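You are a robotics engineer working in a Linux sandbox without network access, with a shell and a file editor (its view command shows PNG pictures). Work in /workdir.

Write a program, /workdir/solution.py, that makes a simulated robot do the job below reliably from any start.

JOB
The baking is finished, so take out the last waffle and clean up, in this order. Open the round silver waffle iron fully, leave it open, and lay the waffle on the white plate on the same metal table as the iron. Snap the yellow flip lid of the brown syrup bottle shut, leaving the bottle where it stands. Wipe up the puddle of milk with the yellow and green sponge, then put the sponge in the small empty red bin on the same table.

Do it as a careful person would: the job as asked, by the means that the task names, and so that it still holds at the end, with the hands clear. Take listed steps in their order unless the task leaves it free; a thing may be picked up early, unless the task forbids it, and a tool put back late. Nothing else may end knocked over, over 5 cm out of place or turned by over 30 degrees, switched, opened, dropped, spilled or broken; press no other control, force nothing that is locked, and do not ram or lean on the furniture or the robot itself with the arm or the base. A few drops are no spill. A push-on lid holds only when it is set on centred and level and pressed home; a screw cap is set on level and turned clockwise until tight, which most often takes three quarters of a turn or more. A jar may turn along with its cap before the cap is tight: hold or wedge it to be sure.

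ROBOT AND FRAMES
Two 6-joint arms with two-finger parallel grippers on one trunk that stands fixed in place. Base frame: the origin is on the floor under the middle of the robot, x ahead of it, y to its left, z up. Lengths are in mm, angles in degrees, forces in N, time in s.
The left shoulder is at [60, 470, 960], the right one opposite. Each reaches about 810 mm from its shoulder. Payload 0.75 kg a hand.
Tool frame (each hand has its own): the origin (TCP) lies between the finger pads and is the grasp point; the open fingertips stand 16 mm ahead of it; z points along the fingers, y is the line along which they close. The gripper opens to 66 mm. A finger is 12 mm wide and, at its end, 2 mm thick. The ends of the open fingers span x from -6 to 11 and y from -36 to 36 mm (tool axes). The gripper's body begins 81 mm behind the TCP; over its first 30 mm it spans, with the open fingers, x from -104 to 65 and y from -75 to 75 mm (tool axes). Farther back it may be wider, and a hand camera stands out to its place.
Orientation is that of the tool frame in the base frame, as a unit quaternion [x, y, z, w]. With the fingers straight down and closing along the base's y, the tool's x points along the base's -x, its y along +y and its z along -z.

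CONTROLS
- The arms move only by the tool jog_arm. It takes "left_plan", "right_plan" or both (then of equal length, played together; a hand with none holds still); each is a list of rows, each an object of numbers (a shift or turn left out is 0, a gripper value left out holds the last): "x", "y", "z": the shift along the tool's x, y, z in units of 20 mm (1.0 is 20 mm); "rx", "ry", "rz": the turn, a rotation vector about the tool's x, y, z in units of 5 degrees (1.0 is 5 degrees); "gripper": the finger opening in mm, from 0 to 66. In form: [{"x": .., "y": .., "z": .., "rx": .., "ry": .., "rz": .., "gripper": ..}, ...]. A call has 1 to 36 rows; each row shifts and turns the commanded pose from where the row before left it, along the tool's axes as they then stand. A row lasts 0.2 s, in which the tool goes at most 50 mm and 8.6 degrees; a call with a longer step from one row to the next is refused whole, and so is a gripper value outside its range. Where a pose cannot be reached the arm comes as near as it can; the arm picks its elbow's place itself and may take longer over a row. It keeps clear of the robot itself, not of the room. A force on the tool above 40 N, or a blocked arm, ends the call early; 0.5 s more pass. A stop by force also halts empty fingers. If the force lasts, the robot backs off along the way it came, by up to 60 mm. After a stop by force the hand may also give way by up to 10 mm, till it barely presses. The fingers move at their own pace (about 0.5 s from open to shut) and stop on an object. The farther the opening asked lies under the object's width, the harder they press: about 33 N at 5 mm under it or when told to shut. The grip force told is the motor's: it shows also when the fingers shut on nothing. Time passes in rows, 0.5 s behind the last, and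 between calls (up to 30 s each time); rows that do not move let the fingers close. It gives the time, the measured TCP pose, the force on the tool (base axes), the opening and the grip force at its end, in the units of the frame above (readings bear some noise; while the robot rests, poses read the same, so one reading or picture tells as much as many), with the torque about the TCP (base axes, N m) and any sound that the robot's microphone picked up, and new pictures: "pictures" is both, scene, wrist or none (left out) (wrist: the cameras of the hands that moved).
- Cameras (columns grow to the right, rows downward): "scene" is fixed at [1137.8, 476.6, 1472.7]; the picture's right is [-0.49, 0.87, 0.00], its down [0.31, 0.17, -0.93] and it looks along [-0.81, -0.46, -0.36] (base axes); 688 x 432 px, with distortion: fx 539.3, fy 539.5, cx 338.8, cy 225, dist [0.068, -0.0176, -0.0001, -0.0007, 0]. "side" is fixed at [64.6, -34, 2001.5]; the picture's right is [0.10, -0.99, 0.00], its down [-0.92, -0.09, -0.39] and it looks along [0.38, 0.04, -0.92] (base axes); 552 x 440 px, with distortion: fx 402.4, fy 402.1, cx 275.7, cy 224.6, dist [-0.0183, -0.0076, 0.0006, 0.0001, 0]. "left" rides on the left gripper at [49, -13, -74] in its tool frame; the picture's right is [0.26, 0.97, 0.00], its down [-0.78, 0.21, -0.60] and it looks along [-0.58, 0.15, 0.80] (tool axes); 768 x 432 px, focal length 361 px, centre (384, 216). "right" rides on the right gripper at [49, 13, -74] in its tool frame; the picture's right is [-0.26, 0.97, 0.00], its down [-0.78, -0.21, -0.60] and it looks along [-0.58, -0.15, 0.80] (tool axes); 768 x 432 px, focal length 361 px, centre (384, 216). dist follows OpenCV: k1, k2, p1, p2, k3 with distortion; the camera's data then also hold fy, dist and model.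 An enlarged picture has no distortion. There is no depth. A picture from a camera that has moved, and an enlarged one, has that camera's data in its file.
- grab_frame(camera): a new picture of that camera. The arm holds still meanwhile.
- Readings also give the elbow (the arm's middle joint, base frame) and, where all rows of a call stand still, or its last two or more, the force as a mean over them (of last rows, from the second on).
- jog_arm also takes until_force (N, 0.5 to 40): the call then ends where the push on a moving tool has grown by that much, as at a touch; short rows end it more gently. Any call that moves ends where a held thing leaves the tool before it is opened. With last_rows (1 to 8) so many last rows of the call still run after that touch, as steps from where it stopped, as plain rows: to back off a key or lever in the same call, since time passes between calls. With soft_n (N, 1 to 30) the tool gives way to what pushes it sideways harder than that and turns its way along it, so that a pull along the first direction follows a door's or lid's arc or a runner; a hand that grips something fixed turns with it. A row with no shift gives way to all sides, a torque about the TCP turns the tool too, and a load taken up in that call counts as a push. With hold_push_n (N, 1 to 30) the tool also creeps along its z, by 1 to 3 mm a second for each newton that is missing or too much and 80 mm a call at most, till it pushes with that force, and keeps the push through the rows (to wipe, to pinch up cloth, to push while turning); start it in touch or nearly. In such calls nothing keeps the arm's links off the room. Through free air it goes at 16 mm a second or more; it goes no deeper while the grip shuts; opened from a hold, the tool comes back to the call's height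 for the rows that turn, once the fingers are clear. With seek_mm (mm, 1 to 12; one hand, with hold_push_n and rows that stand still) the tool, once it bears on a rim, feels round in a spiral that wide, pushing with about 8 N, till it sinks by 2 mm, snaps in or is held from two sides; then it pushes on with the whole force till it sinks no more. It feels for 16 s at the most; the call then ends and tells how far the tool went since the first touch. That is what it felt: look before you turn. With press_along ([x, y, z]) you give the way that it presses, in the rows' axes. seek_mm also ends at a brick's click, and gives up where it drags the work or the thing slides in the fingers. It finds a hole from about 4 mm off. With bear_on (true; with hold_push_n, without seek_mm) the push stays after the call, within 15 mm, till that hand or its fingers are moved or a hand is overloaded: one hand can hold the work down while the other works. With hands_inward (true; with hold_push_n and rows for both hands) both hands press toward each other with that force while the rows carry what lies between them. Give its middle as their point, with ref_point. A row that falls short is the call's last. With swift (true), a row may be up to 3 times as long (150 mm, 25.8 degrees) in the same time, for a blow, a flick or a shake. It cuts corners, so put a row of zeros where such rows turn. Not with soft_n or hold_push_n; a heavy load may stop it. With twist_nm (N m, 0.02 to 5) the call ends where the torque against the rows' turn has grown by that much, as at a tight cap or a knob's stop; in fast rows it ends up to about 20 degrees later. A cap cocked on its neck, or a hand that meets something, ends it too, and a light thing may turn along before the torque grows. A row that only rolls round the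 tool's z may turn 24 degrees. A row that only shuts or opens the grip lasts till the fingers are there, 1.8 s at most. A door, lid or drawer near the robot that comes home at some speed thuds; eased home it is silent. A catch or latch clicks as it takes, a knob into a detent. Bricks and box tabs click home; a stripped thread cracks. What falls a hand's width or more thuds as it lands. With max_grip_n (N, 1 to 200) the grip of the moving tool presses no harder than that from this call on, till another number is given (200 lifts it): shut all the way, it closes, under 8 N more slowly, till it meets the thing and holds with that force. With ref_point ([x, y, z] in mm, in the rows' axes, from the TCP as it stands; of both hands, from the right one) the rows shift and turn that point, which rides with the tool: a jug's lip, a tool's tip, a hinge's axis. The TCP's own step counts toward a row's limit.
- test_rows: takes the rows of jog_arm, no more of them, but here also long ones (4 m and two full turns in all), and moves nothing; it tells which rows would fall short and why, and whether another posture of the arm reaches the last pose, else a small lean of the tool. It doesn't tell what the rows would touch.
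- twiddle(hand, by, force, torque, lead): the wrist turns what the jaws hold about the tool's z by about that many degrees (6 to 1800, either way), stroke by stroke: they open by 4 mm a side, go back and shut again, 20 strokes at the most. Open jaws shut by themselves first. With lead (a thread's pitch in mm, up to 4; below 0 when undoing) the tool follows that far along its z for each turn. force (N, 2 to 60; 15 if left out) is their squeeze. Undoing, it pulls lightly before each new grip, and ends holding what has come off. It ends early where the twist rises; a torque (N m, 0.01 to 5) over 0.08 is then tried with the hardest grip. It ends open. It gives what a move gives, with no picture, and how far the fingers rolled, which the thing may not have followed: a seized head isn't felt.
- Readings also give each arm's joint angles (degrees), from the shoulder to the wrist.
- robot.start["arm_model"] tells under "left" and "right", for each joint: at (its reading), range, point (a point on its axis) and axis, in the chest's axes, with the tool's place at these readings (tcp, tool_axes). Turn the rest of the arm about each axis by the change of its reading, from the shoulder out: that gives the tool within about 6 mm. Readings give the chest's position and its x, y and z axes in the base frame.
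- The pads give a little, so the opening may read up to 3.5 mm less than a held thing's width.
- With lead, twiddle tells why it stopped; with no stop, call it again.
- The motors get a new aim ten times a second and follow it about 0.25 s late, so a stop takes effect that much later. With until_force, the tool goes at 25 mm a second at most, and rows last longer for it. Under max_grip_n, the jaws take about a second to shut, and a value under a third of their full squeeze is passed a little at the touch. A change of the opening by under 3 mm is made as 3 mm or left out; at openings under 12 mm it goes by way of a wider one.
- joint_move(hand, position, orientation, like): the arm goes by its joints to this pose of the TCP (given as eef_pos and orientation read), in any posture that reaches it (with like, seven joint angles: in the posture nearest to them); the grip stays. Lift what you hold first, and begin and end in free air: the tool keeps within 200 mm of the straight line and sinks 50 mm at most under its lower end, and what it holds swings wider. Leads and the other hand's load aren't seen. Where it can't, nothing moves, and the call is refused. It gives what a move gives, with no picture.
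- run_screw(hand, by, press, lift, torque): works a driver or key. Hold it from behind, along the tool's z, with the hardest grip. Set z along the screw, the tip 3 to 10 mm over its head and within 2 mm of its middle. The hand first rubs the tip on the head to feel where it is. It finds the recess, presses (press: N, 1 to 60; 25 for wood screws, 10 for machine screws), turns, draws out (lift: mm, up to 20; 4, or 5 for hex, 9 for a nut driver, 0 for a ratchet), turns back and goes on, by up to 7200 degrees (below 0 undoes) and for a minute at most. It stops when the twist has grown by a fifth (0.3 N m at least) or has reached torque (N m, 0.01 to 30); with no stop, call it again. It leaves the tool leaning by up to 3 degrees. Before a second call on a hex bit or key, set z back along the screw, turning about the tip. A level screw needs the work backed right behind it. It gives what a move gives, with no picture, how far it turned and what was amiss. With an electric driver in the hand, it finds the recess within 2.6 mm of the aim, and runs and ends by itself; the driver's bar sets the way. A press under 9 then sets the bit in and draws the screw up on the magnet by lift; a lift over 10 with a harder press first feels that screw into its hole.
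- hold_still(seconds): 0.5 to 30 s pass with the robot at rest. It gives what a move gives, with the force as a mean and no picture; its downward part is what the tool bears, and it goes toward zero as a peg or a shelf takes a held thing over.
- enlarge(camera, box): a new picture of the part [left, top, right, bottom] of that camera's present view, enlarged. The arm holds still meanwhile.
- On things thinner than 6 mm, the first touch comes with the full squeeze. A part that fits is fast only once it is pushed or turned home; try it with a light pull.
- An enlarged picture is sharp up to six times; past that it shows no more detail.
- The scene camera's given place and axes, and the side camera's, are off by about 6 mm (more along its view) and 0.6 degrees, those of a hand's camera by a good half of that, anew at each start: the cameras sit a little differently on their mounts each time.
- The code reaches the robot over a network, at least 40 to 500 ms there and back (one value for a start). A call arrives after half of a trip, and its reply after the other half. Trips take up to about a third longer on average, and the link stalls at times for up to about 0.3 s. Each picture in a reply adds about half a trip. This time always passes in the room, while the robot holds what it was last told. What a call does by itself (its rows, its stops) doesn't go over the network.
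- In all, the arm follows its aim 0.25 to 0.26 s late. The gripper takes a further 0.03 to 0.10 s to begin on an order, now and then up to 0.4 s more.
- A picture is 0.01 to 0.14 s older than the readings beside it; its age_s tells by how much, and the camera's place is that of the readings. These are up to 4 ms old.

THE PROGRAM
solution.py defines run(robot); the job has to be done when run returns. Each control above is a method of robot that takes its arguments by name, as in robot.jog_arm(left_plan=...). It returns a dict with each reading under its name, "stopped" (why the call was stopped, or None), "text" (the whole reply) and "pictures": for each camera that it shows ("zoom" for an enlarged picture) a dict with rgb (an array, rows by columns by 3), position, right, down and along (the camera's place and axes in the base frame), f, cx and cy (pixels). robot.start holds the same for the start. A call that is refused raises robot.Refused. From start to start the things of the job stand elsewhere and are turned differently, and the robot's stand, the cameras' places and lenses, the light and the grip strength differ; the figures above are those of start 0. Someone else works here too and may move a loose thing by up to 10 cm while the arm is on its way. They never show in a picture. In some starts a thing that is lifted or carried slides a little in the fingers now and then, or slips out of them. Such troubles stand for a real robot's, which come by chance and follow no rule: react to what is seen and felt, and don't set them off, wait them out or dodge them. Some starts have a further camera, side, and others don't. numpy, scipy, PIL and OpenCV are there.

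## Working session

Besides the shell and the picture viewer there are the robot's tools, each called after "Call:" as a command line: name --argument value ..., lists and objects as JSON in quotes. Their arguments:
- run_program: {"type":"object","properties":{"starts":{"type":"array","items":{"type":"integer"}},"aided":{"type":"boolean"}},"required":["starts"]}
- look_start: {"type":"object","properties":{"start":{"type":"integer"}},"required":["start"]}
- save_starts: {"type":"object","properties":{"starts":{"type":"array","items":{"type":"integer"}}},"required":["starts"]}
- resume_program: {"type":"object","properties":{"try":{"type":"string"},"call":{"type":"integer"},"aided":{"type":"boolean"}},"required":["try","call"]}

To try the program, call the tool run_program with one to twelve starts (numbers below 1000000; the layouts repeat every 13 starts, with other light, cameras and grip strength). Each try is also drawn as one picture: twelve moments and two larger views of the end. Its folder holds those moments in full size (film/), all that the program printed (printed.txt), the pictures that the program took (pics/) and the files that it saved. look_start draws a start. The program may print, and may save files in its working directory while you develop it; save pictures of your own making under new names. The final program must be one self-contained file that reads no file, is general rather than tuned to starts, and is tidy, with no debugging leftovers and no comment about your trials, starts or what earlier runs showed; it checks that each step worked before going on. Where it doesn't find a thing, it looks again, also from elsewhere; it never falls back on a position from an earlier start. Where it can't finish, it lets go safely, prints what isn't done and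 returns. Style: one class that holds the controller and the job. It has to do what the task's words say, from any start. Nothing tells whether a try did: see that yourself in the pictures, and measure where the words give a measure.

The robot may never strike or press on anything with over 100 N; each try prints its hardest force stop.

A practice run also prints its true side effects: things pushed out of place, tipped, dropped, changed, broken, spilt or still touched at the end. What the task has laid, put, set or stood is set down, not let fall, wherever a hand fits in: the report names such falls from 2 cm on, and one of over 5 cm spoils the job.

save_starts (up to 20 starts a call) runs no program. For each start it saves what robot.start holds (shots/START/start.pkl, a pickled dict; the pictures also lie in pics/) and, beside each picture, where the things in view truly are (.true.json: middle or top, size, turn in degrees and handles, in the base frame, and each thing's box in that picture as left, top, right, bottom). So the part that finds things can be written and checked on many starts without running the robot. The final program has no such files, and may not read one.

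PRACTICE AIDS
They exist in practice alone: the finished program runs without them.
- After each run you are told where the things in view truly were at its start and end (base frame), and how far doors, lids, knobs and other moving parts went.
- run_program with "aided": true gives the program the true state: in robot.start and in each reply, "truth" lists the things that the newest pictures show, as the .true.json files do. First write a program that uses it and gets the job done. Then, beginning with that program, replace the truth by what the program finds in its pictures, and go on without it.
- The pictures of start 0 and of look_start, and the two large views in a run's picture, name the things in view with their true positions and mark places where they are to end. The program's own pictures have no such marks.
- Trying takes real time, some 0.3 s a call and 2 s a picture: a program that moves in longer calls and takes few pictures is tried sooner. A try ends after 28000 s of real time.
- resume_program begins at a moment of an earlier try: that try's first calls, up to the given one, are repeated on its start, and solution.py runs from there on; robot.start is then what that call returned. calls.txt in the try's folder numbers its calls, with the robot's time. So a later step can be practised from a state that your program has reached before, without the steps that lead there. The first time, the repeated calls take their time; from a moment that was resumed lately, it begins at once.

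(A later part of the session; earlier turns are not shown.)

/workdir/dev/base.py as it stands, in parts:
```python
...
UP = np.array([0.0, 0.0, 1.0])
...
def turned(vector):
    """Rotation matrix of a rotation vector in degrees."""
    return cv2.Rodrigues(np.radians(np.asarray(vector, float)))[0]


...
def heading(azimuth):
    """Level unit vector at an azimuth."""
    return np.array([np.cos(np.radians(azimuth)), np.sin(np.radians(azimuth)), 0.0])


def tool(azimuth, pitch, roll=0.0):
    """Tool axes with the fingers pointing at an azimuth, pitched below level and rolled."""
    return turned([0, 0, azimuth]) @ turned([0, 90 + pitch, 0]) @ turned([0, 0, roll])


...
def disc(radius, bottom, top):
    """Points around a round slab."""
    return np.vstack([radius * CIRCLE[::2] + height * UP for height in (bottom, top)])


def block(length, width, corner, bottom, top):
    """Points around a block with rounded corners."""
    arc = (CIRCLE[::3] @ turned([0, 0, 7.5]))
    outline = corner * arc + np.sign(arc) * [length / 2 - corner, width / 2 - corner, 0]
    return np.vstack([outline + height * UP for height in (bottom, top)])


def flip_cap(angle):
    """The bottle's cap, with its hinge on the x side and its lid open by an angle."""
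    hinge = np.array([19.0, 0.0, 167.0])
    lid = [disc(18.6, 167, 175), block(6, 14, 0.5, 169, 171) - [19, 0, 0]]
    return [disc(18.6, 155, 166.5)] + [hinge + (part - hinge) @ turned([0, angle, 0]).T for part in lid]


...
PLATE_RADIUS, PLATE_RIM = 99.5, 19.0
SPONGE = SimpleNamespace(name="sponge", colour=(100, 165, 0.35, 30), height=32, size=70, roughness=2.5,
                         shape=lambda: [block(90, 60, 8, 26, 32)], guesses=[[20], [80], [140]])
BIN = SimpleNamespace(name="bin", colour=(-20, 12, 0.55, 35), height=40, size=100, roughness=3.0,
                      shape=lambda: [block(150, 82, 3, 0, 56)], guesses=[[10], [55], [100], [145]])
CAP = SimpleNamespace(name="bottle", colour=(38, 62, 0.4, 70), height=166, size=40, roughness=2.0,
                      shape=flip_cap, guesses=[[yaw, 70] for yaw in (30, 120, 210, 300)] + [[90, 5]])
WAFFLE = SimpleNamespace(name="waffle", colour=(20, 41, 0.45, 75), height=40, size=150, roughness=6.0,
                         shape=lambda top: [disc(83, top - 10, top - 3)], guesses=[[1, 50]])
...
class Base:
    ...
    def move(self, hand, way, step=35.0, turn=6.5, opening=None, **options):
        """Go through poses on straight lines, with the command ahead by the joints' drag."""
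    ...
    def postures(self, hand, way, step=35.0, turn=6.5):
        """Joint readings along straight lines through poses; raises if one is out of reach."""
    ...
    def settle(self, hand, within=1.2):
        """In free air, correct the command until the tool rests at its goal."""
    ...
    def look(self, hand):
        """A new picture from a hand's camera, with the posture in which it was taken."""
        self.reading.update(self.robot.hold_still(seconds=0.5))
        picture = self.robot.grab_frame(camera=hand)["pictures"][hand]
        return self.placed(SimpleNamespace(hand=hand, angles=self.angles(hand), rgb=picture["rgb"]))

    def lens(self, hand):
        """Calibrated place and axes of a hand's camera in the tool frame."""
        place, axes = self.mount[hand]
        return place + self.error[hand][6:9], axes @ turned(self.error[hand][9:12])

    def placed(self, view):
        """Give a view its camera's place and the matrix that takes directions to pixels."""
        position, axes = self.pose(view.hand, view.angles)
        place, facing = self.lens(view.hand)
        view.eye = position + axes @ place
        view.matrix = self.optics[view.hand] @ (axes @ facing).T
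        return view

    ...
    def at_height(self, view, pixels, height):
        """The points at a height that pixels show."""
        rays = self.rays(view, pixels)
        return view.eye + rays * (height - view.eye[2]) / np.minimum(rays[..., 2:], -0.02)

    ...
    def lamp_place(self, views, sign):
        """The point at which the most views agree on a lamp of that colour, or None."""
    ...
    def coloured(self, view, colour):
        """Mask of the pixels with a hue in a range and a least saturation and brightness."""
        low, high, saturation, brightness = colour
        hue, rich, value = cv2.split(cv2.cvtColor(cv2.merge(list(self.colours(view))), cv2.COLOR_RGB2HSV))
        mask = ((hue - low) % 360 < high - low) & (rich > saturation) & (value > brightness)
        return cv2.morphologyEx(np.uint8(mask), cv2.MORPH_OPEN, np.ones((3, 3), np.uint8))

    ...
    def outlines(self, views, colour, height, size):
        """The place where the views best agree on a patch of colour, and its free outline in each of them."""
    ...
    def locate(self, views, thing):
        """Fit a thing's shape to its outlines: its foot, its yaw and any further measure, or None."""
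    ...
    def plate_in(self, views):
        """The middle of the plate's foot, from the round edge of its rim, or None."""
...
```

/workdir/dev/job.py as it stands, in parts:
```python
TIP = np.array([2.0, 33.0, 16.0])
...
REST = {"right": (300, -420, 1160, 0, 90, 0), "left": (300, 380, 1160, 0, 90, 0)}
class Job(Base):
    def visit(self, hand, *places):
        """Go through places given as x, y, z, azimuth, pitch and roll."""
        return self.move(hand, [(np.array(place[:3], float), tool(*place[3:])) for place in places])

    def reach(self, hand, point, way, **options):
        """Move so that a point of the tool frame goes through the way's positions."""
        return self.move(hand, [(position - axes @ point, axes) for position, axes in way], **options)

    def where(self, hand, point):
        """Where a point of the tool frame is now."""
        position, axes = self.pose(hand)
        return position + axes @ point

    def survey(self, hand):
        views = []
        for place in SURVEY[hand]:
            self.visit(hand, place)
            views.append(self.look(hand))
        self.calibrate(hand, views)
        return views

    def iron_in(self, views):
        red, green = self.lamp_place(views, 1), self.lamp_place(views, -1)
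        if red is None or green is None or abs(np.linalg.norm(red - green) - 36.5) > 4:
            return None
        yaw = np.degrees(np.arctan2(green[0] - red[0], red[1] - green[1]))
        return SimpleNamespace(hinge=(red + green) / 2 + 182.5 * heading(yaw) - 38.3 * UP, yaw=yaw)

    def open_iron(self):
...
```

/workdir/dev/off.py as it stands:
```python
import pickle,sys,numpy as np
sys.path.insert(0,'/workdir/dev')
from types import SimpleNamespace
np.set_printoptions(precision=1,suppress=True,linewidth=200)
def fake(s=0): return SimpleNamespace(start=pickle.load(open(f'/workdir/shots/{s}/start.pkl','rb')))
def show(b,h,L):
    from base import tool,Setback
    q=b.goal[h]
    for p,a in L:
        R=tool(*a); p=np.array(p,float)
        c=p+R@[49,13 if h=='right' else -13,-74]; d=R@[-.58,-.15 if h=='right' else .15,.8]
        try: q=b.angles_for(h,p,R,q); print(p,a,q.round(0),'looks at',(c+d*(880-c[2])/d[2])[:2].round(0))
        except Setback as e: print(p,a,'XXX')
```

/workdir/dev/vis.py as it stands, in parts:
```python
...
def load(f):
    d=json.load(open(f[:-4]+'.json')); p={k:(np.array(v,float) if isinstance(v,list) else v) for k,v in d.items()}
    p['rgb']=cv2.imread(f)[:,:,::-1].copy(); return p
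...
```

```bash
cd /workdir/dev && cat > c4.py <<'E'
from off import *
from base import *
import copy
G=[]
for s,y,b,VV in pickle.load(open('/tmp/cal.pkl','rb')):
    V=VV['right']; b.shift['right']+=[423.5,y,944.3]-(b.lamp_place(V,1)+b.lamp_place(V,-1))/2; [b.placed(v) for v in V]; b.table=850.
    t=copy.copy(BIN); t.shape=lambda l,w,L,W,h:[np.vstack([block(l,w,2,0,1),block(L,W,2,h-1,h)])]; t.guesses=[[1,150,82,150,82,56]]; b.locate(V[:10],t)
    t=copy.copy(SPONGE); t.shape=lambda l,w,c,a,h:[block(l,w,c,a,h)]; t.guesses=[[k,90,60,8,26,32] for k in(20,80,140)]; b.locate(V[:10],t)
    def sh(a,r,z0,z1,hx,hz,z2,z3,tab):
        hinge=np.array([hx,0,hz]); lid=[disc(r,z2,z3),block(6,14,.5,169,171)-[tab,0,0]]
        return [disc(r,z0,z1)]+[hinge+(p-hinge)@turned([0,70,0]).T for p in lid]
    t=copy.copy(CAP); t.shape=lambda r,z0,z1,z2,z3,tab:sh(70,r,z0,z1,19,167,z2,z3,tab); t.guesses=[[90,18.6,155,166.5,167,175,19]]; b.locate(V[:10],t)
    G.append(np.hstack([np.where(b.coloured(v,BIN.colour)[...,None],v.rgb[:,:,[1,0,2]],v.rgb[:,:,::-1])[20:330,200:500] for v in (V[0],V[2],V[6])]))
cv2.imwrite('../view/a.png',np.vstack([np.hstack(G[:2]),np.hstack(G[2:])]))
E
python3 c4.py
```

```text
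   bin [ 507.4 -309.4    1.   145.7   71.9  147.6   79.7   53.1] 1042 0.94
   sponge [ 364.1 -355.8   -9.9   92.6   62.7    6.9   27.6   29.9] 803 1.0
   bottle [ 340.9 -181.4   89.8   18.7  151.5  165.   166.4  174.1   21. ] 464 0.95
   bin [ 510.7 -309.2    1.6  146.8   73.1  147.4   80.3   52.2] 946 0.9
   sponge [ 360.1 -358.3  151.4   92.9   62.7    6.6   27.2   28.7] 711 1.0
   bottle [ 341.9 -182.7   91.6   18.7  151.2  164.4  166.3  174.4   20.9] 531 0.96
   bin [ 504.1 -359.3    0.3  143.3   70.2  147.    79.    53.3] 1043 0.84
   sponge [ 360.4 -397.1   77.1   93.    62.     6.7   26.2   28.7] 754 1.0
   bottle [ 340.6 -229.9   90.3   18.7  149.9  163.7  165.6  173.2   19.3] 606 0.97
   bin [ 508.3 -310.     1.   145.6   72.7  148.2   80.2   53.4] 976 0.93
   sponge [ 373.9 -362.3    1.    92.3   62.7    6.8   26.9   30.2] 788 1.0
   bottle [ 340.8 -181.4   91.3   18.6  151.   164.4  165.8  174.2   28.2] 518 0.96
```

View /workdir/view/a.png

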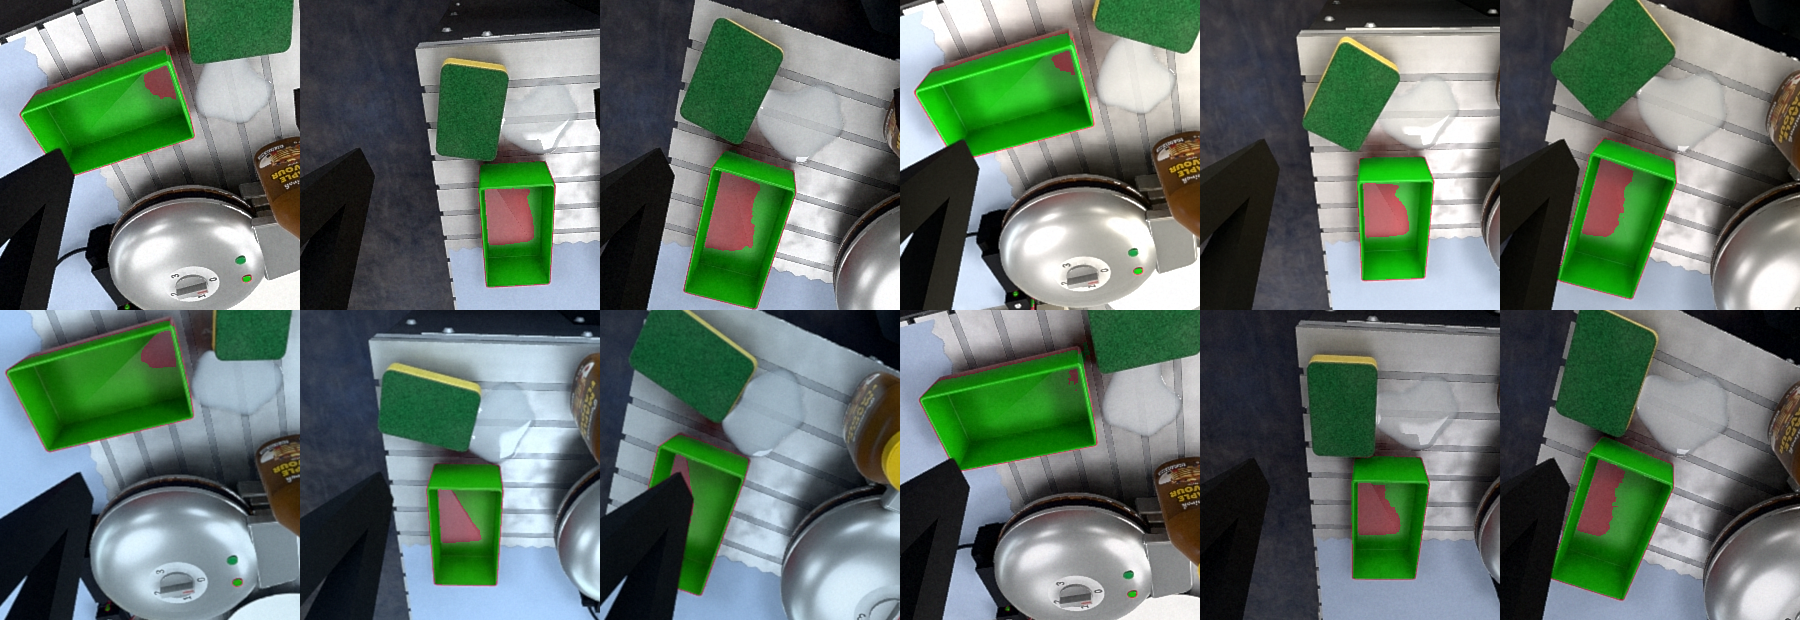

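```bash
cd /workdir && python3 - <<'E'
s=open('dev/base.py').read()
s=s.replace('lid = [disc(18.6, 167, 175), block(6, 14, 0.5, 169, 171) - [19, 0, 0]]','lid = [disc(18.7, 166.2, 174.3), block(6, 14, 0.5, 168, 170) - [20, 0, 0]]').replace('disc(18.6, 155, 166.5)','disc(18.7, 151.2, 164.6)')
s=s.replace('[block(90, 60, 8, 26, 32)]','[block(92.5, 62.5, 7, 26.5, 30)]').replace('height=32','height=30').replace('(-20, 12, 0.55, 35)','(-20, 12, 0.45, 35)').replace('[block(150, 82, 3, 0, 56)]','[np.vstack([block(144, 73, 2, 0, 1), block(148.5, 81, 2, 53, 54)])]')
open('dev/base.py','w').write(s)
E
cat >> dev/job.py <<'E'

    def look_at(self, hand, target, distance, azimuth, pitch=90, roll=0):
        """Look at a point between the fingers, leaning the hand farther if it cannot get there."""
        place, facing = self.lens(hand)
        sight = place + distance * facing @ [0.0, -0.2, 0.98]
        for lean in range(0, 40, 6):
            axes = tool(azimuth, pitch - lean, roll)
            way = [(target - axes @ sight, axes)]
            if self.can_follow(hand, way):
                self.move(hand, way)
                break
        return self.look(hand)

    def can_follow(self, hand, way):
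        try:
            return self.postures(hand, way)[-1][2] > 30
        except Setback:
            return False

    def notch_of(self, view, waffle, near):
        """Azimuth, close to a given one, that leads into the waffle through a notch, and the radius there."""
        edge = np.vstack([edge for _, edge in self.outlines([view], WAFFLE.colour, waffle.measure, WAFFLE.size)[1]])
        inward = waffle.foot - self.at_height(view, edge, self.table + waffle.measure - 5)
        radii = np.hypot(inward[:, 0], inward[:, 1])
        aside = (np.degrees(np.arctan2(inward[:, 1], inward[:, 0])) - near + 180) % 360 - 180
        best = np.argmin(np.where(np.abs(aside) < 20, radii, np.inf))
        return near + aside[best], radii[best]

    def pinch(self, middle, azimuth, radius):
        """Set the lower fingertip down beside the waffle, work it against the edge and shut on that."""
        inward = heading(azimuth)
        steep, flat = tool(azimuth, 55, -90), tool(azimuth, 42, -90)
        beside = middle - (radius + 9) * inward
        self.reach("left", TIP, [(beside + 90 * UP, steep), (beside + 26 * UP, steep)], opening=66)
        self.settle("left")
        self.reach("left", TIP, [(beside - 2 * UP, steep)], step=6)
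        self.wdbg('down')
        self.reach("left", TIP, [(middle - 66 * inward - 3 * UP, steep)], step=4)
        self.wdbg('in')
        under = middle - 60 * inward - 2 * UP
        self.reach("left", TIP, [(under, flat)], turn=2)
        self.wdbg('flat')
        for opening in (50, 36, 26, 18, 8, 0):
            self.reach("left", [2, max(opening, 10) / 2, 16], [(under, flat)], step=4, opening=opening, max_grip_n=5.5)
            self.wdbg(opening)
        return under
E
cat > dev/e7.py <<'E'
import pickle
np.set_printoptions(precision=1,suppress=True,linewidth=200)
class X(Job):
    def T(s,cam='side'):
        return {t['name']:t for t in s.robot.grab_frame(camera=cam)['truth']}
    def dbg(s,*a): pass
    def wdbg(s,*a):
        T=s.T('left'); w=T.get('waffle') or s.T().get('waffle',{}); g=s.reading['left_opening']; t=s.where('left',np.array([2,g/2,16]))-s.mid; u=heading(s.az)
        print(*a,'r %.1f z %.1f'%(t@u,t[2]),'g',g,s.reading['left_gripper_force'],w.get('centre'),w.get('top_z'),T.get('waffle iron',{}).get('centre'))
def run(robot):
    b=X(robot)
    V=b.survey('left'); il=b.iron_in(V); b.visit('left',REST['left'])
    V=b.survey('right'); b.iron=b.iron_in(V); b.shift['left']+=b.iron.hinge-il.hinge; b.table=b.iron.hinge[2]-56
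    b.open_iron(); b.visit('right',REST['right'])
    c=b.iron.hinge-116*heading(b.iron.yaw)
    b.visit('left',(280,130,1150,-20,90,0)); plate=b.plate_in([b.look('left')])
    V=[b.look_at('left',c,300,-60,75,-10),b.look_at('left',c,230,-55,60,-70)]
    w=b.locate(V,WAFFLE); b.az,r=b.notch_of(V[1],w,-52); print(b.az,r); b.mid=w.foot+40*UP
    pickle.dump(({k:v for k,v in vars(b).items() if k!='robot'},V,b.T()),open('state.pkl','wb'))
    p=b.pinch(b.mid,b.az,r); u=heading(b.az); T=np.array([2,2,16.])
    for back,up,pitch in((3,22,35),(5,60,30),(5,120,25),(10,185,25)):
        b.reach('left',T,[(p-back*u+up*UP,tool(b.az,pitch,-90))],step=10); b.wdbg('up')
    b.robot.grab_frame(camera='scene')
    b.reach('left',T,[(plate+35*u+215*UP,tool(b.az,25,-90))],step=12); b.mid=plate; b.wdbg('over')
    for r,z,pitch in((35,165,25),(5,125,25),(-35,85,28),(-62,45,35),(-68,22,40)):
        b.reach('left',T,[(plate+r*u+z*UP,tool(b.az,pitch,-90))],step=10); b.wdbg('lay')
    b.reach('left',np.array([2,11,16.]),[(plate-69*u+19*UP,tool(b.az,42,-90))],step=4,opening=22); b.wdbg('open')
    b.reach('left',np.array([2,11,16.]),[(plate-92*u+28*UP,tool(b.az,45,-90)),(plate-125*u+70*UP,tool(b.az,45,-90))],step=6); b.wdbg('out'); print(b.T()['side plate']['centre'])
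E
cat dev/base.py dev/job.py dev/e7.py > solution.py
```

```text
(no output)
```

Call:
run_program --starts '[4,10,21]' --aided true

```text
start 4: the program ran to its end; ended at 173 s after 149 calls; force stops 0; side effects: sponge was laid on the spill, not wiped over it; picture: runs/019_start4/film.png
truly, at the start (base frame, mm): waffle iron lid middle [480.0, -100.0, 925.0], turned to -0.0 degrees (shut 0.0, open 100.0); side plate middle [395.0, 70.0, 860.0], turned -90.0 degrees; maple flavour bottle flip lid middle [340.0, -164.0, 1037.0], turned to 70.0 degrees (shut 0.0, open 150.0); sponge middle [361.0, -354.0, 866.0]; red bin top [505.0, -310.0, 854.0], turned -90.0 degrees; maple flavour bottle middle [340.0, -180.0, 933.0], turned 0.0 degrees; small bin middle [505.0, -310.0, 878.0], turned -90.0 degrees
truly, at the end (base frame, mm): waffle iron lid middle [646.0, -100.0, 1028.0], turned to 100.0 degrees (shut 0.0, open 100.0); waffle middle [394.0, 63.0, 866.0]; side plate middle [395.0, 70.0, 860.0], turned -90.0 degrees; maple flavour bottle flip lid middle [340.0, -164.0, 1037.0], turned to 70.0 degrees (shut 0.0, open 150.0); sponge middle [361.0, -354.0, 866.0]; red bin top [505.0, -310.0, 854.0], turned -90.0 degrees; waffle iron middle [484.0, -100.0, 876.0], turned -90.0 degrees; rear pull cord middle [610.0, -7.0, 959.0]; maple flavour bottle middle [340.0, -180.0, 933.0], turned 0.0 degrees; front pull cord middle [609.0, -20.0, 958.0]; lid pull block middle [630.0, 40.0, 868.0], turned -90.0 degrees; small bin middle [505.0, -310.0, 878.0], turned -90.0 degrees; batter tub middle [708.0, 137.0, 895.0], turned -90.0 degrees
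truly, parts that move: waffle iron lid turns from 0 (shut) to 100 (open) degrees: -0 at the start, -0 to 100 on the way, 100 at the end; maple flavour bottle flip lid turns from 0 (shut) to 150 (open) degrees: 70 at the start, 70 to 70 on the way, 70 at the end; browning dial turns from 0 (shut) to 240 (open) degrees: 0 at the start, 0 to 0 on the way, 0 at the end
  waffle [487.8 -88.1  -2.   53.5] 381 0.95
-51.594107641768375 78.08034709827112
down r -85.5 z 8.6 g 65.3 0.1 [491.0, -100.0, 897.0] 904.0 [485.0, -100.0, 876.0]
in r -66.4 z 0.4 g 66.0 0.1 [496.0, -108.0, 897.0] 904.0 [485.0, -101.0, 876.0]
flat r -61.6 z 2.7 g 66.0 0.1 [497.0, -109.0, 897.0] 906.0 [485.0, -101.0, 876.0]
50 r -61.4 z 2.9 g 51.3 0.6 [497.0, -109.0, 897.0] 905.0 [485.0, -100.0, 876.0]
36 r -61.7 z 2.9 g 38.2 0.3 [497.0, -109.0, 897.0] 906.0 [485.0, -100.0, 876.0]
26 r -60.8 z 3.0 g 26.0 0.0 [497.0, -109.0, 897.0] 906.0 [485.0, -100.0, 876.0]
18 r -60.9 z 2.6 g 19.1 0.0 [497.0, -109.0, 897.0] 905.0 [485.0, -100.0, 876.0]
8 r -60.4 z 4.0 g 8.1 4.6 [497.0, -109.0, 897.0] 905.0 [485.0, -100.0, 876.0]
0 r -60.5 z 4.1 g 7.8 4.0 [497.0, -109.0, 897.0] 905.0 [485.0, -100.0, 876.0]
up r -64.1 z 23.3 g 3.0 12.8 [492.0, -105.0, 901.0] 922.0 [485.0, -100.0, 876.0]
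up r -66.5 z 61.5 g 2.8 13.1 [484.0, -100.0, 920.0] 960.0 [484.0, -100.0, 876.0]
up r -65.7 z 120.2 g 2.8 13.0 [473.0, -87.0, 959.0] 1020.0 [484.0, -100.0, 876.0]
up r -71.3 z 186.4 g 2.8 13.0 [466.0, -77.0, 1021.0] 1087.0 [484.0, -100.0, 876.0]
over r 31.7 z 218.5 g 2.8 12.2 [433.0, 14.0, 1011.0] 1078.0 [484.0, -100.0, 876.0]
STOP None ["left hand out of reach, approached as far as the arm can: row 4 (row 4: the arm can't take that pose from this posture; short by 4.0 mm and 0.0 degrees)", "left joints allow a turn about the tool's z of: [220.0, -160.0]"]
lay r 35.2 z 183.6 g 2.8 12.5 [437.0, 11.0, 978.0] 1043.0 [484.0, -100.0, 876.0]
STOP None ["left hand out of reach, approached as far as the arm can: row 1 (row 1: the arm can't take that pose from this posture; short by 3.0 mm and 1.0 degrees)", "left joints allow a turn about the tool's z of: [220.0, -180.0]"]
lay r 33.7 z 180.5 g 2.8 12.4 [439.0, 11.0, 976.0] 1040.0 [484.0, -100.0, 876.0]
STOP None ["left hand out of reach, approached as far as the arm can: row 1 (row 1: the arm can't take that pose from this posture; short by 8.0 mm and 2.0 degrees)", "left joints allow a turn about the tool's z of: [210.0, -190.0]"]
lay r 33.0 z 178.8 g 2.8 12.7 [439.0, 11.0, 975.0] 1039.0 [484.0, -100.0, 876.0]
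lay r -59.4 z 49.5 g 2.8 12.4 [395.0, 62.0, 878.0] 910.0 [484.0, -100.0, 876.0]
lay r -65.4 z 28.2 g 2.8 11.7 [392.0, 65.0, 868.0] 888.0 [484.0, -100.0, 876.0]
open r -65.5 z 24.2 g 21.6 0.1 [394.0, 63.0, 867.0] 883.0 [484.0, -100.0, 876.0]
out r -124.2 z 77.1 g 21.6 0.1 [394.0, 63.0, 866.0] 877.0 [484.0, -100.0, 876.0]
[395.0, 70.0, 860.0]

start 10: the program crashed; ended at 139 s after 98 calls; force stops 0; side effects: sponge was laid on the spill, not wiped over it; picture: runs/019_start10/film.png
truly, at the start (base frame, mm): waffle iron lid middle [480.0, -150.0, 925.0], turned to -0.0 degrees (shut 0.0, open 100.0); side plate middle [374.0, 98.0, 860.0], turned 3.0 degrees; maple flavour bottle flip lid middle [340.0, -214.0, 1037.0], turned to 70.0 degrees (shut 0.0, open 150.0); sponge middle [360.0, -397.0, 866.0]; red bin top [505.0, -360.0, 854.0], turned -90.0 degrees; maple flavour bottle middle [340.0, -230.0, 933.0], turned 0.0 degrees; small bin middle [505.0, -360.0, 878.0], turned -90.0 degrees; browning dial middle [490.0, -150.0, 954.0], turned to 0.0 degrees (shut 0.0, open 240.0); skewer fork middle [632.0, 624.0, 871.0], turned -91.0 degrees
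truly, at the end (base frame, mm): waffle iron lid middle [647.0, -150.0, 1027.0], turned to 100.0 degrees (shut 0.0, open 100.0); waffle middle [491.0, -150.0, 897.0]; side plate middle [374.0, 98.0, 860.0], turned 3.0 degrees; maple flavour bottle flip lid middle [340.0, -214.0, 1037.0], turned to 70.0 degrees (shut 0.0, open 150.0); sponge middle [360.0, -397.0, 866.0]; red bin top [505.0, -360.0, 854.0], turned -90.0 degrees; waffle iron middle [485.0, -150.0, 876.0], turned -90.0 degrees; maple flavour bottle middle [340.0, -230.0, 933.0], turned 0.0 degrees; front pull cord middle [608.0, -80.0, 957.0]; rear pull cord middle [614.0, -59.0, 958.0]; browning dial middle [674.0, -150.0, 1012.0], turned to 0.0 degrees (shut 0.0, open 240.0); lid pull block middle [630.0, -10.0, 868.0], turned -90.0 degrees; small bin middle [505.0, -360.0, 878.0], turned -90.0 degrees; waffle iron cord middle [756.0, -123.0, 862.0]; paper towel middle [754.0, -119.0, 851.0], its own corners [[560.0, 16.0, 851.0], [561.0, -254.0, 851.0], [948.0, -253.0, 850.0], [947.0, 16.0, 854.0]], 100% lying open; batter tub middle [708.0, 87.0, 895.0], turned -90.0 degrees
truly, parts that move: waffle iron lid turns from 0 (shut) to 100 (open) degrees: -0 at the start, -0 to 100 on the way, 100 at the end; maple flavour bottle flip lid turns from 0 (shut) to 150 (open) degrees: 70 at the start, 70 to 70 on the way, 70 at the end; browning dial turns from 0 (shut) to 240 (open) degrees: 0 at the start, 0 to 0 on the way, 0 at the end
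left [ 0.  -0.6 -0.  -0.5  1.1 -5.1  3.  -2.9 -2.1  0.1  0.2  0. ] 2350 0.4
right [-0.   0.3 -0.   0.6  0.8 -1.3  4.1 -3.5  0.1  0.2 -0.3 -0.1] 2935 0.32
   plate [370.  98.] 0.83 0.3
   waffle [ 488.7 -151.    -2.2   55.9] 373 0.95
-52.16240315692744 77.67038047938436
Traceback (most recent call last):
  File "solution.py", line 576, in run
    p=b.pinch(b.mid,b.az,r); u=heading(b.az); T=np.array([2,2,16.])
  File "solution.py", line 544, in pinch
    self.reach("left", TIP, [(beside + 90 * UP, steep), (beside + 26 * UP, steep)], opening=66)
    ~~~~~~~~~~^^^^^^^^^^^^^^^^^^^^^^^^^^^^^^^^^^^^^^^^^^^^^^^^^^^^^^^^^^^^^^^^^^^^^^^^^^^^^^^^^
  File "solution.py", line 467, in reach
    return self.move(hand, [(position - axes @ point, axes) for position, axes in way], **options)
           ~~~~~~~~~^^^^^^^^^^^^^^^^^^^^^^^^^^^^^^^^^^^^^^^^^^^^^^^^^^^^^^^^^^^^^^^^^^^^^^^^^^^^^^
  File "solution.py", line 188, in move
    for angles in self.postures(hand, way, step, turn):
                  ~~~~~~~~~~~~~^^^^^^^^^^^^^^^^^^^^^^^
  File "solution.py", line 203, in postures
    chain.append(self.angles_for(hand, start + part * (position - start), facing @ turned(part * swing), chain[-1]))
                 ~~~~~~~~~~~~~~~^^^^^^^^^^^^^^^^^^^^^^^^^^^^^^^^^^^^^^^^^^^^^^^^^^^^^^^^^^^^^^^^^^^^^^^^^^^^^^^^^^^
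  File "solution.py", line 143, in angles_for
    raise Setback(f"the {hand} hand cannot reach {np.round(position)}")
<run_path>.Setback: the left hand cannot reach [ 437.  -98. 1014.]

start 21: the program ran to its end; ended at 189 s after 145 calls; force stops 0; side effects: sponge was laid on the spill, not wiped over it; picture: runs/019_start21/film.png
truly, at the start (base frame, mm): waffle iron lid middle [480.0, -100.0, 925.0], turned to -0.0 degrees (shut 0.0, open 100.0); side plate middle [385.0, 133.0, 860.0], turned -84.0 degrees; maple flavour bottle flip lid middle [340.0, -164.0, 1037.0], turned to 70.0 degrees (shut 0.0, open 150.0); sponge middle [370.0, -360.0, 866.0]; red bin top [505.0, -310.0, 854.0], turned -90.0 degrees; maple flavour bottle middle [340.0, -180.0, 933.0], turned 0.0 degrees; small bin middle [505.0, -310.0, 878.0], turned -90.0 degrees
truly, at the end (base frame, mm): waffle iron lid middle [647.0, -99.0, 1028.0], turned to 100.0 degrees (shut 0.0, open 100.0); waffle middle [385.0, 130.0, 866.0]; side plate middle [385.0, 133.0, 860.0], turned -84.0 degrees; maple flavour bottle flip lid middle [340.0, -164.0, 1037.0], turned to 70.0 degrees (shut 0.0, open 150.0); sponge middle [370.0, -360.0, 866.0]; red bin top [505.0, -310.0, 854.0], turned -90.0 degrees; maple flavour bottle middle [340.0, -180.0, 933.0], turned 0.0 degrees; small bin middle [505.0, -310.0, 878.0], turned -90.0 degrees; waffle iron middle [485.0, -100.0, 876.0], turned -90.0 degrees; lid pull block middle [630.0, 40.0, 868.0], turned -90.0 degrees; rear pull cord middle [614.0, -10.0, 958.0]; front pull cord middle [611.0, -32.0, 956.0]; batter tub middle [708.0, 137.0, 895.0], turned -90.0 degrees
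truly, parts that move: waffle iron lid turns from 0 (shut) to 100 (open) degrees: -0 at the start, -0 to 100 on the way, 100 at the end; maple flavour bottle flip lid turns from 0 (shut) to 150 (open) degrees: 70 at the start, 70 to 70 on the way, 70 at the end; browning dial turns from 0 (shut) to 240 (open) degrees: 0 at the start, 0 to 0 on the way, 0 at the end
left [ 0.  -0.5  0.2  1.9  0.1 -1.1 -3.3 -4.   0.1  0.2  0.  -0. ] 2211 0.46
right [-0.   0.3  0.5  2.3 -0.9 -2.7 -4.4 -0.1  5.7 -0.2  0.   0.1] 2768 0.4
   plate [384. 136.] 0.97 0.29
   waffle [489.3 -98.   -0.2  55.1] 380 0.94
-52.98665374376995 76.75610034914605
down r -83.2 z 8.8 g 65.4 0.0 [491.0, -100.0, 897.0] 904.0 [485.0, -100.0, 876.0]
in r -66.0 z 2.2 g 65.7 0.1 [497.0, -107.0, 897.0] 904.0 [485.0, -100.0, 876.0]
flat r -60.4 z 4.3 g 65.7 0.0 [498.0, -109.0, 897.0] 905.0 [485.0, -100.0, 876.0]
50 r -60.0 z 4.8 g 50.5 0.1 [498.0, -109.0, 898.0] 906.0 [485.0, -100.0, 876.0]
36 r -60.4 z 4.1 g 36.9 0.0 [498.0, -109.0, 897.0] 905.0 [485.0, -100.0, 876.0]
26 r -60.0 z 3.8 g 27.7 0.0 [498.0, -109.0, 897.0] 905.0 [485.0, -100.0, 876.0]
18 r -60.1 z 3.9 g 18.2 0.0 [498.0, -109.0, 897.0] 905.0 [485.0, -100.0, 876.0]
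STOP stopped in row 1 (left hand): the held thing left the tool; the commanded pose is now the measured one ["left joints allow a turn about the tool's z of: [270.0, -80.0]", 'stopped in row 1 (left hand): the held thing left the tool; the commanded pose is now the measured one']
8 r -60.8 z 4.3 g 11.8 0.0 [497.0, -108.0, 897.0] 905.0 [485.0, -100.0, 876.0]
0 r -56.6 z 10.2 g 4.2 11.6 [497.0, -109.0, 898.0] 909.0 [485.0, -100.0, 876.0]
up r -62.9 z 34.3 g 4.2 7.2 [492.0, -102.0, 905.0] 931.0 [485.0, -100.0, 876.0]
up r -64.8 z 72.7 g 4.2 7.8 [486.0, -96.0, 928.0] 971.0 [485.0, -100.0, 876.0]
up r -66.8 z 132.2 g 4.2 7.0 [474.0, -79.0, 969.0] 1032.0 [485.0, -100.0, 876.0]
up r -73.3 z 198.8 g 3.8 6.7 [468.0, -73.0, 1034.0] 1099.0 [485.0, -100.0, 876.0]
over r 31.9 z 226.1 g 3.8 7.0 [426.0, 77.0, 1022.0] 1086.0 [485.0, -100.0, 876.0]
lay r 33.5 z 173.3 g 3.8 6.7 [427.0, 78.0, 968.0] 1034.0 [485.0, -100.0, 876.0]
lay r 4.4 z 131.6 g 3.8 6.9 [415.0, 95.0, 936.0] 992.0 [485.0, -100.0, 876.0]
lay r -34.2 z 96.8 g 4.2 6.8 [396.0, 118.0, 909.0] 957.0 [485.0, -100.0, 876.0]
lay r -60.4 z 52.4 g 4.2 6.9 [386.0, 130.0, 880.0] 913.0 [485.0, -100.0, 876.0]
lay r -65.5 z 29.9 g 4.2 7.5 [384.0, 132.0, 869.0] 890.0 [485.0, -100.0, 876.0]
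open r -65.8 z 25.3 g 22.0 0.2 [386.0, 130.0, 867.0] 884.0 [485.0, -100.0, 876.0]
out r -125.4 z 75.1 g 22.0 0.0 [385.0, 130.0, 866.0] 876.0 [485.0, -100.0, 876.0]
[385.0, 133.0, 860.0]
```

```bash
cd /workdir && grep -n "" runs/019_start4/calls.txt | sed -n '94,104p'
python3 - <<'E'
import pickle
for s in (4,10,21): print(pickle.load(open(f'/workdir/runs/019_start{s}/state.pkl','rb'))[0]['reading']['time'])
E
tail -3 runs/019_start10/calls.txt; sed -n '94,101p' runs/019_start21/calls.txt
```

```text
94:94 124.6 s hold_still
95:95 124.7 s grab_frame
96:96 127.7 s jog_arm
97:97 128.8 s hold_still
98:98 128.9 s grab_frame
99:99 129.2 s grab_frame
100:100 131.1 s jog_arm
101:101 131.9 s jog_arm
102:102 132.7 s jog_arm
103:103 133.6 s jog_arm
104:104 134.4 s jog_arm
128.8
138.1
139.3
96 138.1 s hold_still
97 138.3 s grab_frame
98 138.8 s grab_frame
94 135.1 s grab_frame
95 138.1 s jog_arm
96 139.3 s hold_still
97 139.5 s grab_frame
98 139.9 s grab_frame
99 142.2 s jog_arm
100 143.1 s jog_arm
101 144.2 s jog_arm
```

```bash
cd /workdir && cat > dev/dbg.py <<'E'
import pickle,glob
np.set_printoptions(precision=1,suppress=True,linewidth=200)
class X(Job):
    def T(s,cam='side'):
        return {t['name']:t for t in s.robot.grab_frame(camera=cam).get('truth',[])}
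    def dbg(s,*a): pass
    def wdbg(s,*a):
        T=s.T('left'); w=T.get('waffle') or s.T().get('waffle',{}); g=s.reading['left_opening']; t=s.where('left',np.array([2,g/2,16]))-s.mid; u=heading(s.az)
        print(*a,'r %.1f z %.1f'%(t@u,t[2]),'g',g,s.reading['left_gripper_force'],w.get('centre'),w.get('top_z'),T.get('waffle iron',{}).get('centre'))
    def save(s,name,*extra):
        pickle.dump(({k:v for k,v in vars(s).items() if k!='robot'},*extra),open(f'state{name}.pkl','wb'))
def resumed(robot,pattern):
    for f in glob.glob(f'/workdir/runs/{pattern}/state*.pkl'):
        st=pickle.load(open(f,'rb'))
        if abs(st[0]['reading']['time']-robot.start['time'])<.15 and np.allclose(st[0]['reading']['left_eef_pos']+st[0]['reading']['right_eef_pos'],robot.start['left_eef_pos']+robot.start['right_eef_pos'],atol=1):
            b=X.__new__(X); vars(b).update(st[0]); b.robot=robot; return (b,*st[1:])
    raise Exception('no state %s'%robot.start['time'])
E
cat > dev/e8.py <<'E'
def run(robot):
    b,V,_=resumed(robot,'019_*')
    w=b.locate(V,WAFFLE); b.az,r=b.notch_of(V[1],w,-52); b.mid=mid=w.foot+40*UP; u=heading(b.az)
    steep,flat=tool(b.az,55,-90),tool(b.az,42,-90); tip=lambda g:np.array([2,g/2,16])
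    p=mid-(r+8)*u
    b.reach('left',tip(40),[(p+60*UP,flat),(p+24*UP,steep)],opening=40); b.settle('left')
    b.reach('left',tip(40),[(p+4*u-2*UP,steep),(mid-66*u-3*UP,steep)],step=5); b.wdbg('in')
    p=mid-56*u-2*UP
    b.reach('left',tip(40),[(p,flat)],turn=2); b.wdbg('flat')
    for g in(29,19): b.reach('left',tip(g),[(p,flat)],step=4,opening=g)
    b.wdbg('19')
    b.reach('left',tip(17),[(p,flat)],opening=0,max_grip_n=4); b.wdbg('shut')
    def hold():
        L=[]
        for i in range(4): o=robot.hold_still(seconds=.7); L.append((o['left_opening'],o['left_gripper_force']))
        print(L)
    hold()
    for back,up in((0,15),(0,30),(3,60),(10,120)):
        b.reach('left',tip(4),[(p-back*u+up*UP,flat)],step=10); b.wdbg('up')
    hold()
    s=robot.start['pictures'] if 0 else None
E
cat dev/base.py dev/job.py dev/dbg.py dev/e8.py > solution.py
```

```text
(no output)
```

Call:
resume_program --try "019_start4" --call 97 --aided true

```text
start 4: the program ran to its end; ended at 161 s after 31 calls; force stops 0; side effects: waffle is still touched; sponge was laid on the spill, not wiped over it; picture: runs/020_start4/film.png
truly, at the start (base frame, mm): waffle iron lid middle [480.0, -100.0, 925.0], turned to -0.0 degrees (shut 0.0, open 100.0); side plate middle [395.0, 70.0, 860.0], turned -90.0 degrees; maple flavour bottle flip lid middle [340.0, -164.0, 1037.0], turned to 70.0 degrees (shut 0.0, open 150.0); sponge middle [361.0, -354.0, 866.0]; red bin top [505.0, -310.0, 854.0], turned -90.0 degrees; maple flavour bottle middle [340.0, -180.0, 933.0], turned 0.0 degrees; small bin middle [505.0, -310.0, 878.0], turned -90.0 degrees
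truly, at the end (base frame, mm): waffle iron lid middle [647.0, -100.0, 1028.0], turned to 100.0 degrees (shut 0.0, open 100.0); waffle middle [471.0, -83.0, 958.0]; side plate middle [395.0, 70.0, 860.0], turned -90.0 degrees; maple flavour bottle flip lid middle [340.0, -164.0, 1037.0], turned to 70.0 degrees (shut 0.0, open 150.0); sponge middle [361.0, -354.0, 866.0]; red bin top [505.0, -310.0, 854.0], turned -90.0 degrees; waffle iron middle [485.0, -101.0, 877.0], turned -90.0 degrees; front pull cord middle [609.0, -20.0, 958.0]; rear pull cord middle [610.0, -7.0, 959.0]; maple flavour bottle middle [340.0, -180.0, 933.0], turned 0.0 degrees; browning dial middle [673.0, -100.0, 1013.0], turned to 0.0 degrees (shut 0.0, open 240.0); lid pull block middle [630.0, 40.0, 868.0], turned -90.0 degrees; small bin middle [505.0, -310.0, 878.0], turned -90.0 degrees; batter tub middle [708.0, 137.0, 895.0], turned -90.0 degrees; waffle iron cord middle [756.0, -74.0, 862.0]; paper towel middle [754.0, -69.0, 851.0], its own corners [[560.0, 66.0, 851.0], [561.0, -204.0, 851.0], [948.0, -203.0, 850.0], [947.0, 66.0, 854.0]], 100% lying open
truly, parts that move: waffle iron lid turns from 0 (shut) to 100 (open) degrees: -0 at the start, -0 to 100 on the way, 100 at the end; maple flavour bottle flip lid turns from 0 (shut) to 150 (open) degrees: 70 at the start, 70 to 70 on the way, 70 at the end; browning dial turns from 0 (shut) to 240 (open) degrees: 0 at the start, 0 to 0 on the way, 0 at the end
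   waffle [487.8 -88.1  -2.   53.5] 381 0.95
in r -66.4 z 0.3 g 39.8 0.1 [496.0, -108.0, 897.0] 904.0 [485.0, -101.0, 876.0]
flat r -58.0 z 1.8 g 40.0 0.0 [498.0, -110.0, 898.0] 905.0 [485.0, -101.0, 876.0]
19 r -56.7 z 1.0 g 19.3 0.4 [498.0, -111.0, 897.0] 905.0 [485.0, -101.0, 876.0]
shut r -55.4 z 3.1 g 11.3 2.8 [498.0, -111.0, 897.0] 905.0 [485.0, -101.0, 876.0]
[(11.0, 2.8), (7.6, 5.0), (7.4, 4.7), (7.4, 3.5)]
up r -58.6 z 13.5 g 7.1 2.8 [497.0, -109.0, 899.0] 914.0 [485.0, -101.0, 877.0]
up r -57.8 z 29.4 g 6.9 1.9 [496.0, -109.0, 905.0] 931.0 [485.0, -101.0, 877.0]
up r -59.1 z 61.1 g 2.5 16.1 [489.0, -103.0, 918.0] 961.0 [485.0, -101.0, 877.0]
up r -66.4 z 120.2 g 2.3 16.3 [472.0, -84.0, 956.0] 1022.0 [485.0, -101.0, 877.0]
[(2.3, 16.1), (2.3, 15.5), (2.3, 16.2), (2.3, 15.8)]
```

Call:
resume_program --try "019_start21" --call 96 --aided true

```text
start 21: the program ran to its end; ended at 175 s after 31 calls; force stops 0; side effects: waffle is still touched; sponge was laid on the spill, not wiped over it; picture: runs/021_start21/film.png
truly, at the start (base frame, mm): waffle iron lid middle [480.0, -100.0, 925.0], turned to -0.0 degrees (shut 0.0, open 100.0); side plate middle [385.0, 133.0, 860.0], turned -84.0 degrees; maple flavour bottle flip lid middle [340.0, -164.0, 1037.0], turned to 70.0 degrees (shut 0.0, open 150.0); sponge middle [370.0, -360.0, 866.0]; red bin top [505.0, -310.0, 854.0], turned -90.0 degrees; maple flavour bottle middle [340.0, -180.0, 933.0], turned 0.0 degrees; small bin middle [505.0, -310.0, 878.0], turned -90.0 degrees
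truly, at the end (base frame, mm): waffle iron lid middle [647.0, -100.0, 1028.0], turned to 100.0 degrees (shut 0.0, open 100.0); waffle middle [474.0, -81.0, 957.0]; side plate middle [385.0, 133.0, 860.0], turned -84.0 degrees; maple flavour bottle flip lid middle [340.0, -164.0, 1037.0], turned to 70.0 degrees (shut 0.0, open 150.0); sponge middle [370.0, -360.0, 866.0]; red bin top [505.0, -310.0, 854.0], turned -90.0 degrees; waffle iron middle [485.0, -101.0, 876.0], turned -90.0 degrees; front pull cord middle [611.0, -33.0, 956.0]; rear pull cord middle [614.0, -10.0, 958.0]; maple flavour bottle middle [340.0, -180.0, 933.0], turned 0.0 degrees; browning dial middle [674.0, -100.0, 1013.0], turned to 0.0 degrees (shut 0.0, open 240.0); lid pull block middle [630.0, 40.0, 868.0], turned -90.0 degrees; small bin middle [505.0, -310.0, 878.0], turned -90.0 degrees; batter tub middle [708.0, 137.0, 895.0], turned -90.0 degrees; waffle iron cord middle [757.0, -73.0, 862.0]; paper towel middle [755.0, -69.0, 851.0], its own corners [[560.0, 66.0, 851.0], [561.0, -204.0, 851.0], [948.0, -203.0, 850.0], [947.0, 66.0, 854.0]], 100% lying open
truly, parts that move: waffle iron lid turns from 0 (shut) to 100 (open) degrees: -0 at the start, -0 to 100 on the way, 100 at the end; maple flavour bottle flip lid turns from 0 (shut) to 150 (open) degrees: 70 at the start, 70 to 70 on the way, 70 at the end; browning dial turns from 0 (shut) to 240 (open) degrees: 0 at the start, 0 to 0 on the way, 0 at the end
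   waffle [489.3 -98.   -0.2  55.1] 380 0.94
in r -65.5 z 2.1 g 39.9 0.1 [497.0, -108.0, 897.0] 904.0 [485.0, -101.0, 876.0]
flat r -56.7 z 3.0 g 39.9 0.0 [499.0, -110.0, 897.0] 905.0 [485.0, -101.0, 876.0]
19 r -55.6 z 2.8 g 18.6 0.1 [499.0, -110.0, 897.0] 905.0 [485.0, -101.0, 876.0]
shut r -55.2 z 3.8 g 11.8 3.3 [499.0, -110.0, 897.0] 904.0 [485.0, -101.0, 876.0]
[(11.4, 2.7), (8.4, 4.4), (8.4, 4.3), (8.4, 4.0)]
up r -59.0 z 11.1 g 8.0 3.7 [497.0, -107.0, 898.0] 910.0 [485.0, -101.0, 876.0]
up r -58.5 z 27.2 g 8.0 2.9 [497.0, -107.0, 904.0] 927.0 [485.0, -101.0, 876.0]
up r -59.9 z 59.4 g 3.4 12.3 [491.0, -100.0, 916.0] 959.0 [485.0, -101.0, 876.0]
up r -67.1 z 119.2 g 3.0 11.7 [475.0, -82.0, 955.0] 1020.0 [485.0, -101.0, 876.0]
[(3.0, 11.5), (3.0, 11.5), (3.0, 11.6), (3.0, 11.2)]
```

```bash
cd /workdir && sed -i 's/opening=0,max_grip_n=4/opening=5.5/; s/^    s=robot.start.*/    b.reach("left",tip(4),[(p-70*u+170*UP,flat)],step=15); b.wdbg("hang")\n    for i in range(3): robot.hold_still(seconds=10); hold(); b.wdbg("hang")/' dev/e8.py; cat dev/base.py dev/job.py dev/dbg.py dev/e8.py > solution.py
```

```text
(no output)
```

Call:
resume_program --try "019_start4" --call 97 --aided true

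```text
start 4: the program ran to its end; ended at 209 s after 48 calls; force stops 0; side effects: sponge was laid on the spill, not wiped over it; picture: runs/022_start4/film.png
truly, at the start (base frame, mm): waffle iron lid middle [480.0, -100.0, 925.0], turned to -0.0 degrees (shut 0.0, open 100.0); side plate middle [395.0, 70.0, 860.0], turned -90.0 degrees; maple flavour bottle flip lid middle [340.0, -164.0, 1037.0], turned to 70.0 degrees (shut 0.0, open 150.0); sponge middle [361.0, -354.0, 866.0]; red bin top [505.0, -310.0, 854.0], turned -90.0 degrees; maple flavour bottle middle [340.0, -180.0, 933.0], turned 0.0 degrees; small bin middle [505.0, -310.0, 878.0], turned -90.0 degrees
truly, at the end (base frame, mm): waffle iron lid middle [647.0, -100.0, 1028.0], turned to 100.0 degrees (shut 0.0, open 100.0); waffle middle [496.0, -107.0, 897.0]; side plate middle [395.0, 70.0, 860.0], turned -90.0 degrees; maple flavour bottle flip lid middle [340.0, -164.0, 1037.0], turned to 70.0 degrees (shut 0.0, open 150.0); sponge middle [361.0, -354.0, 866.0]; red bin top [505.0, -310.0, 854.0], turned -90.0 degrees; rear pull cord middle [610.0, -7.0, 959.0]; front pull cord middle [609.0, -20.0, 958.0]; waffle iron middle [485.0, -100.0, 876.0], turned -90.0 degrees; maple flavour bottle middle [340.0, -180.0, 933.0], turned 0.0 degrees; browning dial middle [673.0, -100.0, 1013.0], turned to 0.0 degrees (shut 0.0, open 240.0); lid pull block middle [630.0, 40.0, 868.0], turned -90.0 degrees; small bin middle [505.0, -310.0, 878.0], turned -90.0 degrees; batter tub middle [708.0, 137.0, 895.0], turned -90.0 degrees; waffle iron cord middle [756.0, -74.0, 862.0]; paper towel middle [754.0, -69.0, 851.0], its own corners [[560.0, 66.0, 851.0], [561.0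, -204.0, 851.0], [948.0, -203.0, 850.0], [947.0, 66.0, 854.0]], 100% lying open
truly, parts that move: waffle iron lid turns from 0 (shut) to 100 (open) degrees: -0 at the start, -0 to 100 on the way, 100 at the end; maple flavour bottle flip lid turns from 0 (shut) to 150 (open) degrees: 70 at the start, 70 to 70 on the way, 70 at the end; browning dial turns from 0 (shut) to 240 (open) degrees: 0 at the start, 0 to 0 on the way, 0 at the end
   waffle [487.8 -88.1  -2.   53.5] 381 0.95
in r -66.6 z 0.2 g 40.0 0.1 [497.0, -108.0, 897.0] 904.0 [485.0, -101.0, 876.0]
flat r -57.7 z 1.7 g 40.0 0.7 [499.0, -110.0, 898.0] 905.0 [485.0, -100.0, 876.0]
19 r -57.5 z 1.3 g 19.3 0.1 [499.0, -110.0, 898.0] 905.0 [485.0, -100.0, 876.0]
shut r -53.7 z 6.0 g 6.2 4.9 [499.0, -111.0, 897.0] 905.0 [485.0, -100.0, 876.0]
[(6.0, 4.0), (5.8, 3.6), (5.8, 3.3), (5.8, 3.8)]
STOP stopped in row 2 (left hand): the held thing left the tool; the commanded pose is now the measured one ["left joints allow a turn about the tool's z of: [270.0, -80.0]", 'stopped in row 2 (left hand): the held thing left the tool; the commanded pose is now the measured one']
up r -57.7 z 15.2 g 5.5 2.5 [498.0, -109.0, 899.0] 912.0 [485.0, -100.0, 876.0]
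up r -54.0 z 44.9 g 4.6 0.1 [496.0, -107.0, 897.0] 905.0 [485.0, -100.0, 876.0]
up r -57.9 z 77.7 g 4.6 0.1 [496.0, -107.0, 897.0] 904.0 [485.0, -100.0, 876.0]
up r -67.5 z 136.9 g 4.6 0.0 [496.0, -107.0, 897.0] 904.0 [485.0, -100.0, 876.0]
[(4.6, 0.0), (4.6, 0.0), (4.6, 0.0), (4.6, 0.1)]
hang r -129.7 z 183.9 g 4.6 0.1 [496.0, -107.0, 897.0] 904.0 [485.0, -100.0, 876.0]
[(4.6, 0.0), (4.6, 0.0), (4.6, 0.0), (4.6, 0.1)]
hang r -129.7 z 183.9 g 4.6 0.1 [496.0, -107.0, 897.0] 904.0 [485.0, -100.0, 876.0]
[(4.6, 0.0), (4.6, 0.0), (4.6, 0.1), (4.6, 0.0)]
hang r -129.7 z 183.9 g 4.6 0.1 [496.0, -107.0, 897.0] 904.0 [485.0, -100.0, 876.0]
[(4.6, 0.0), (4.6, 0.3), (4.6, 0.1), (4.6, 0.1)]
hang r -129.7 z 183.9 g 4.6 0.1 [496.0, -107.0, 897.0] 904.0 [485.0, -100.0, 876.0]
```

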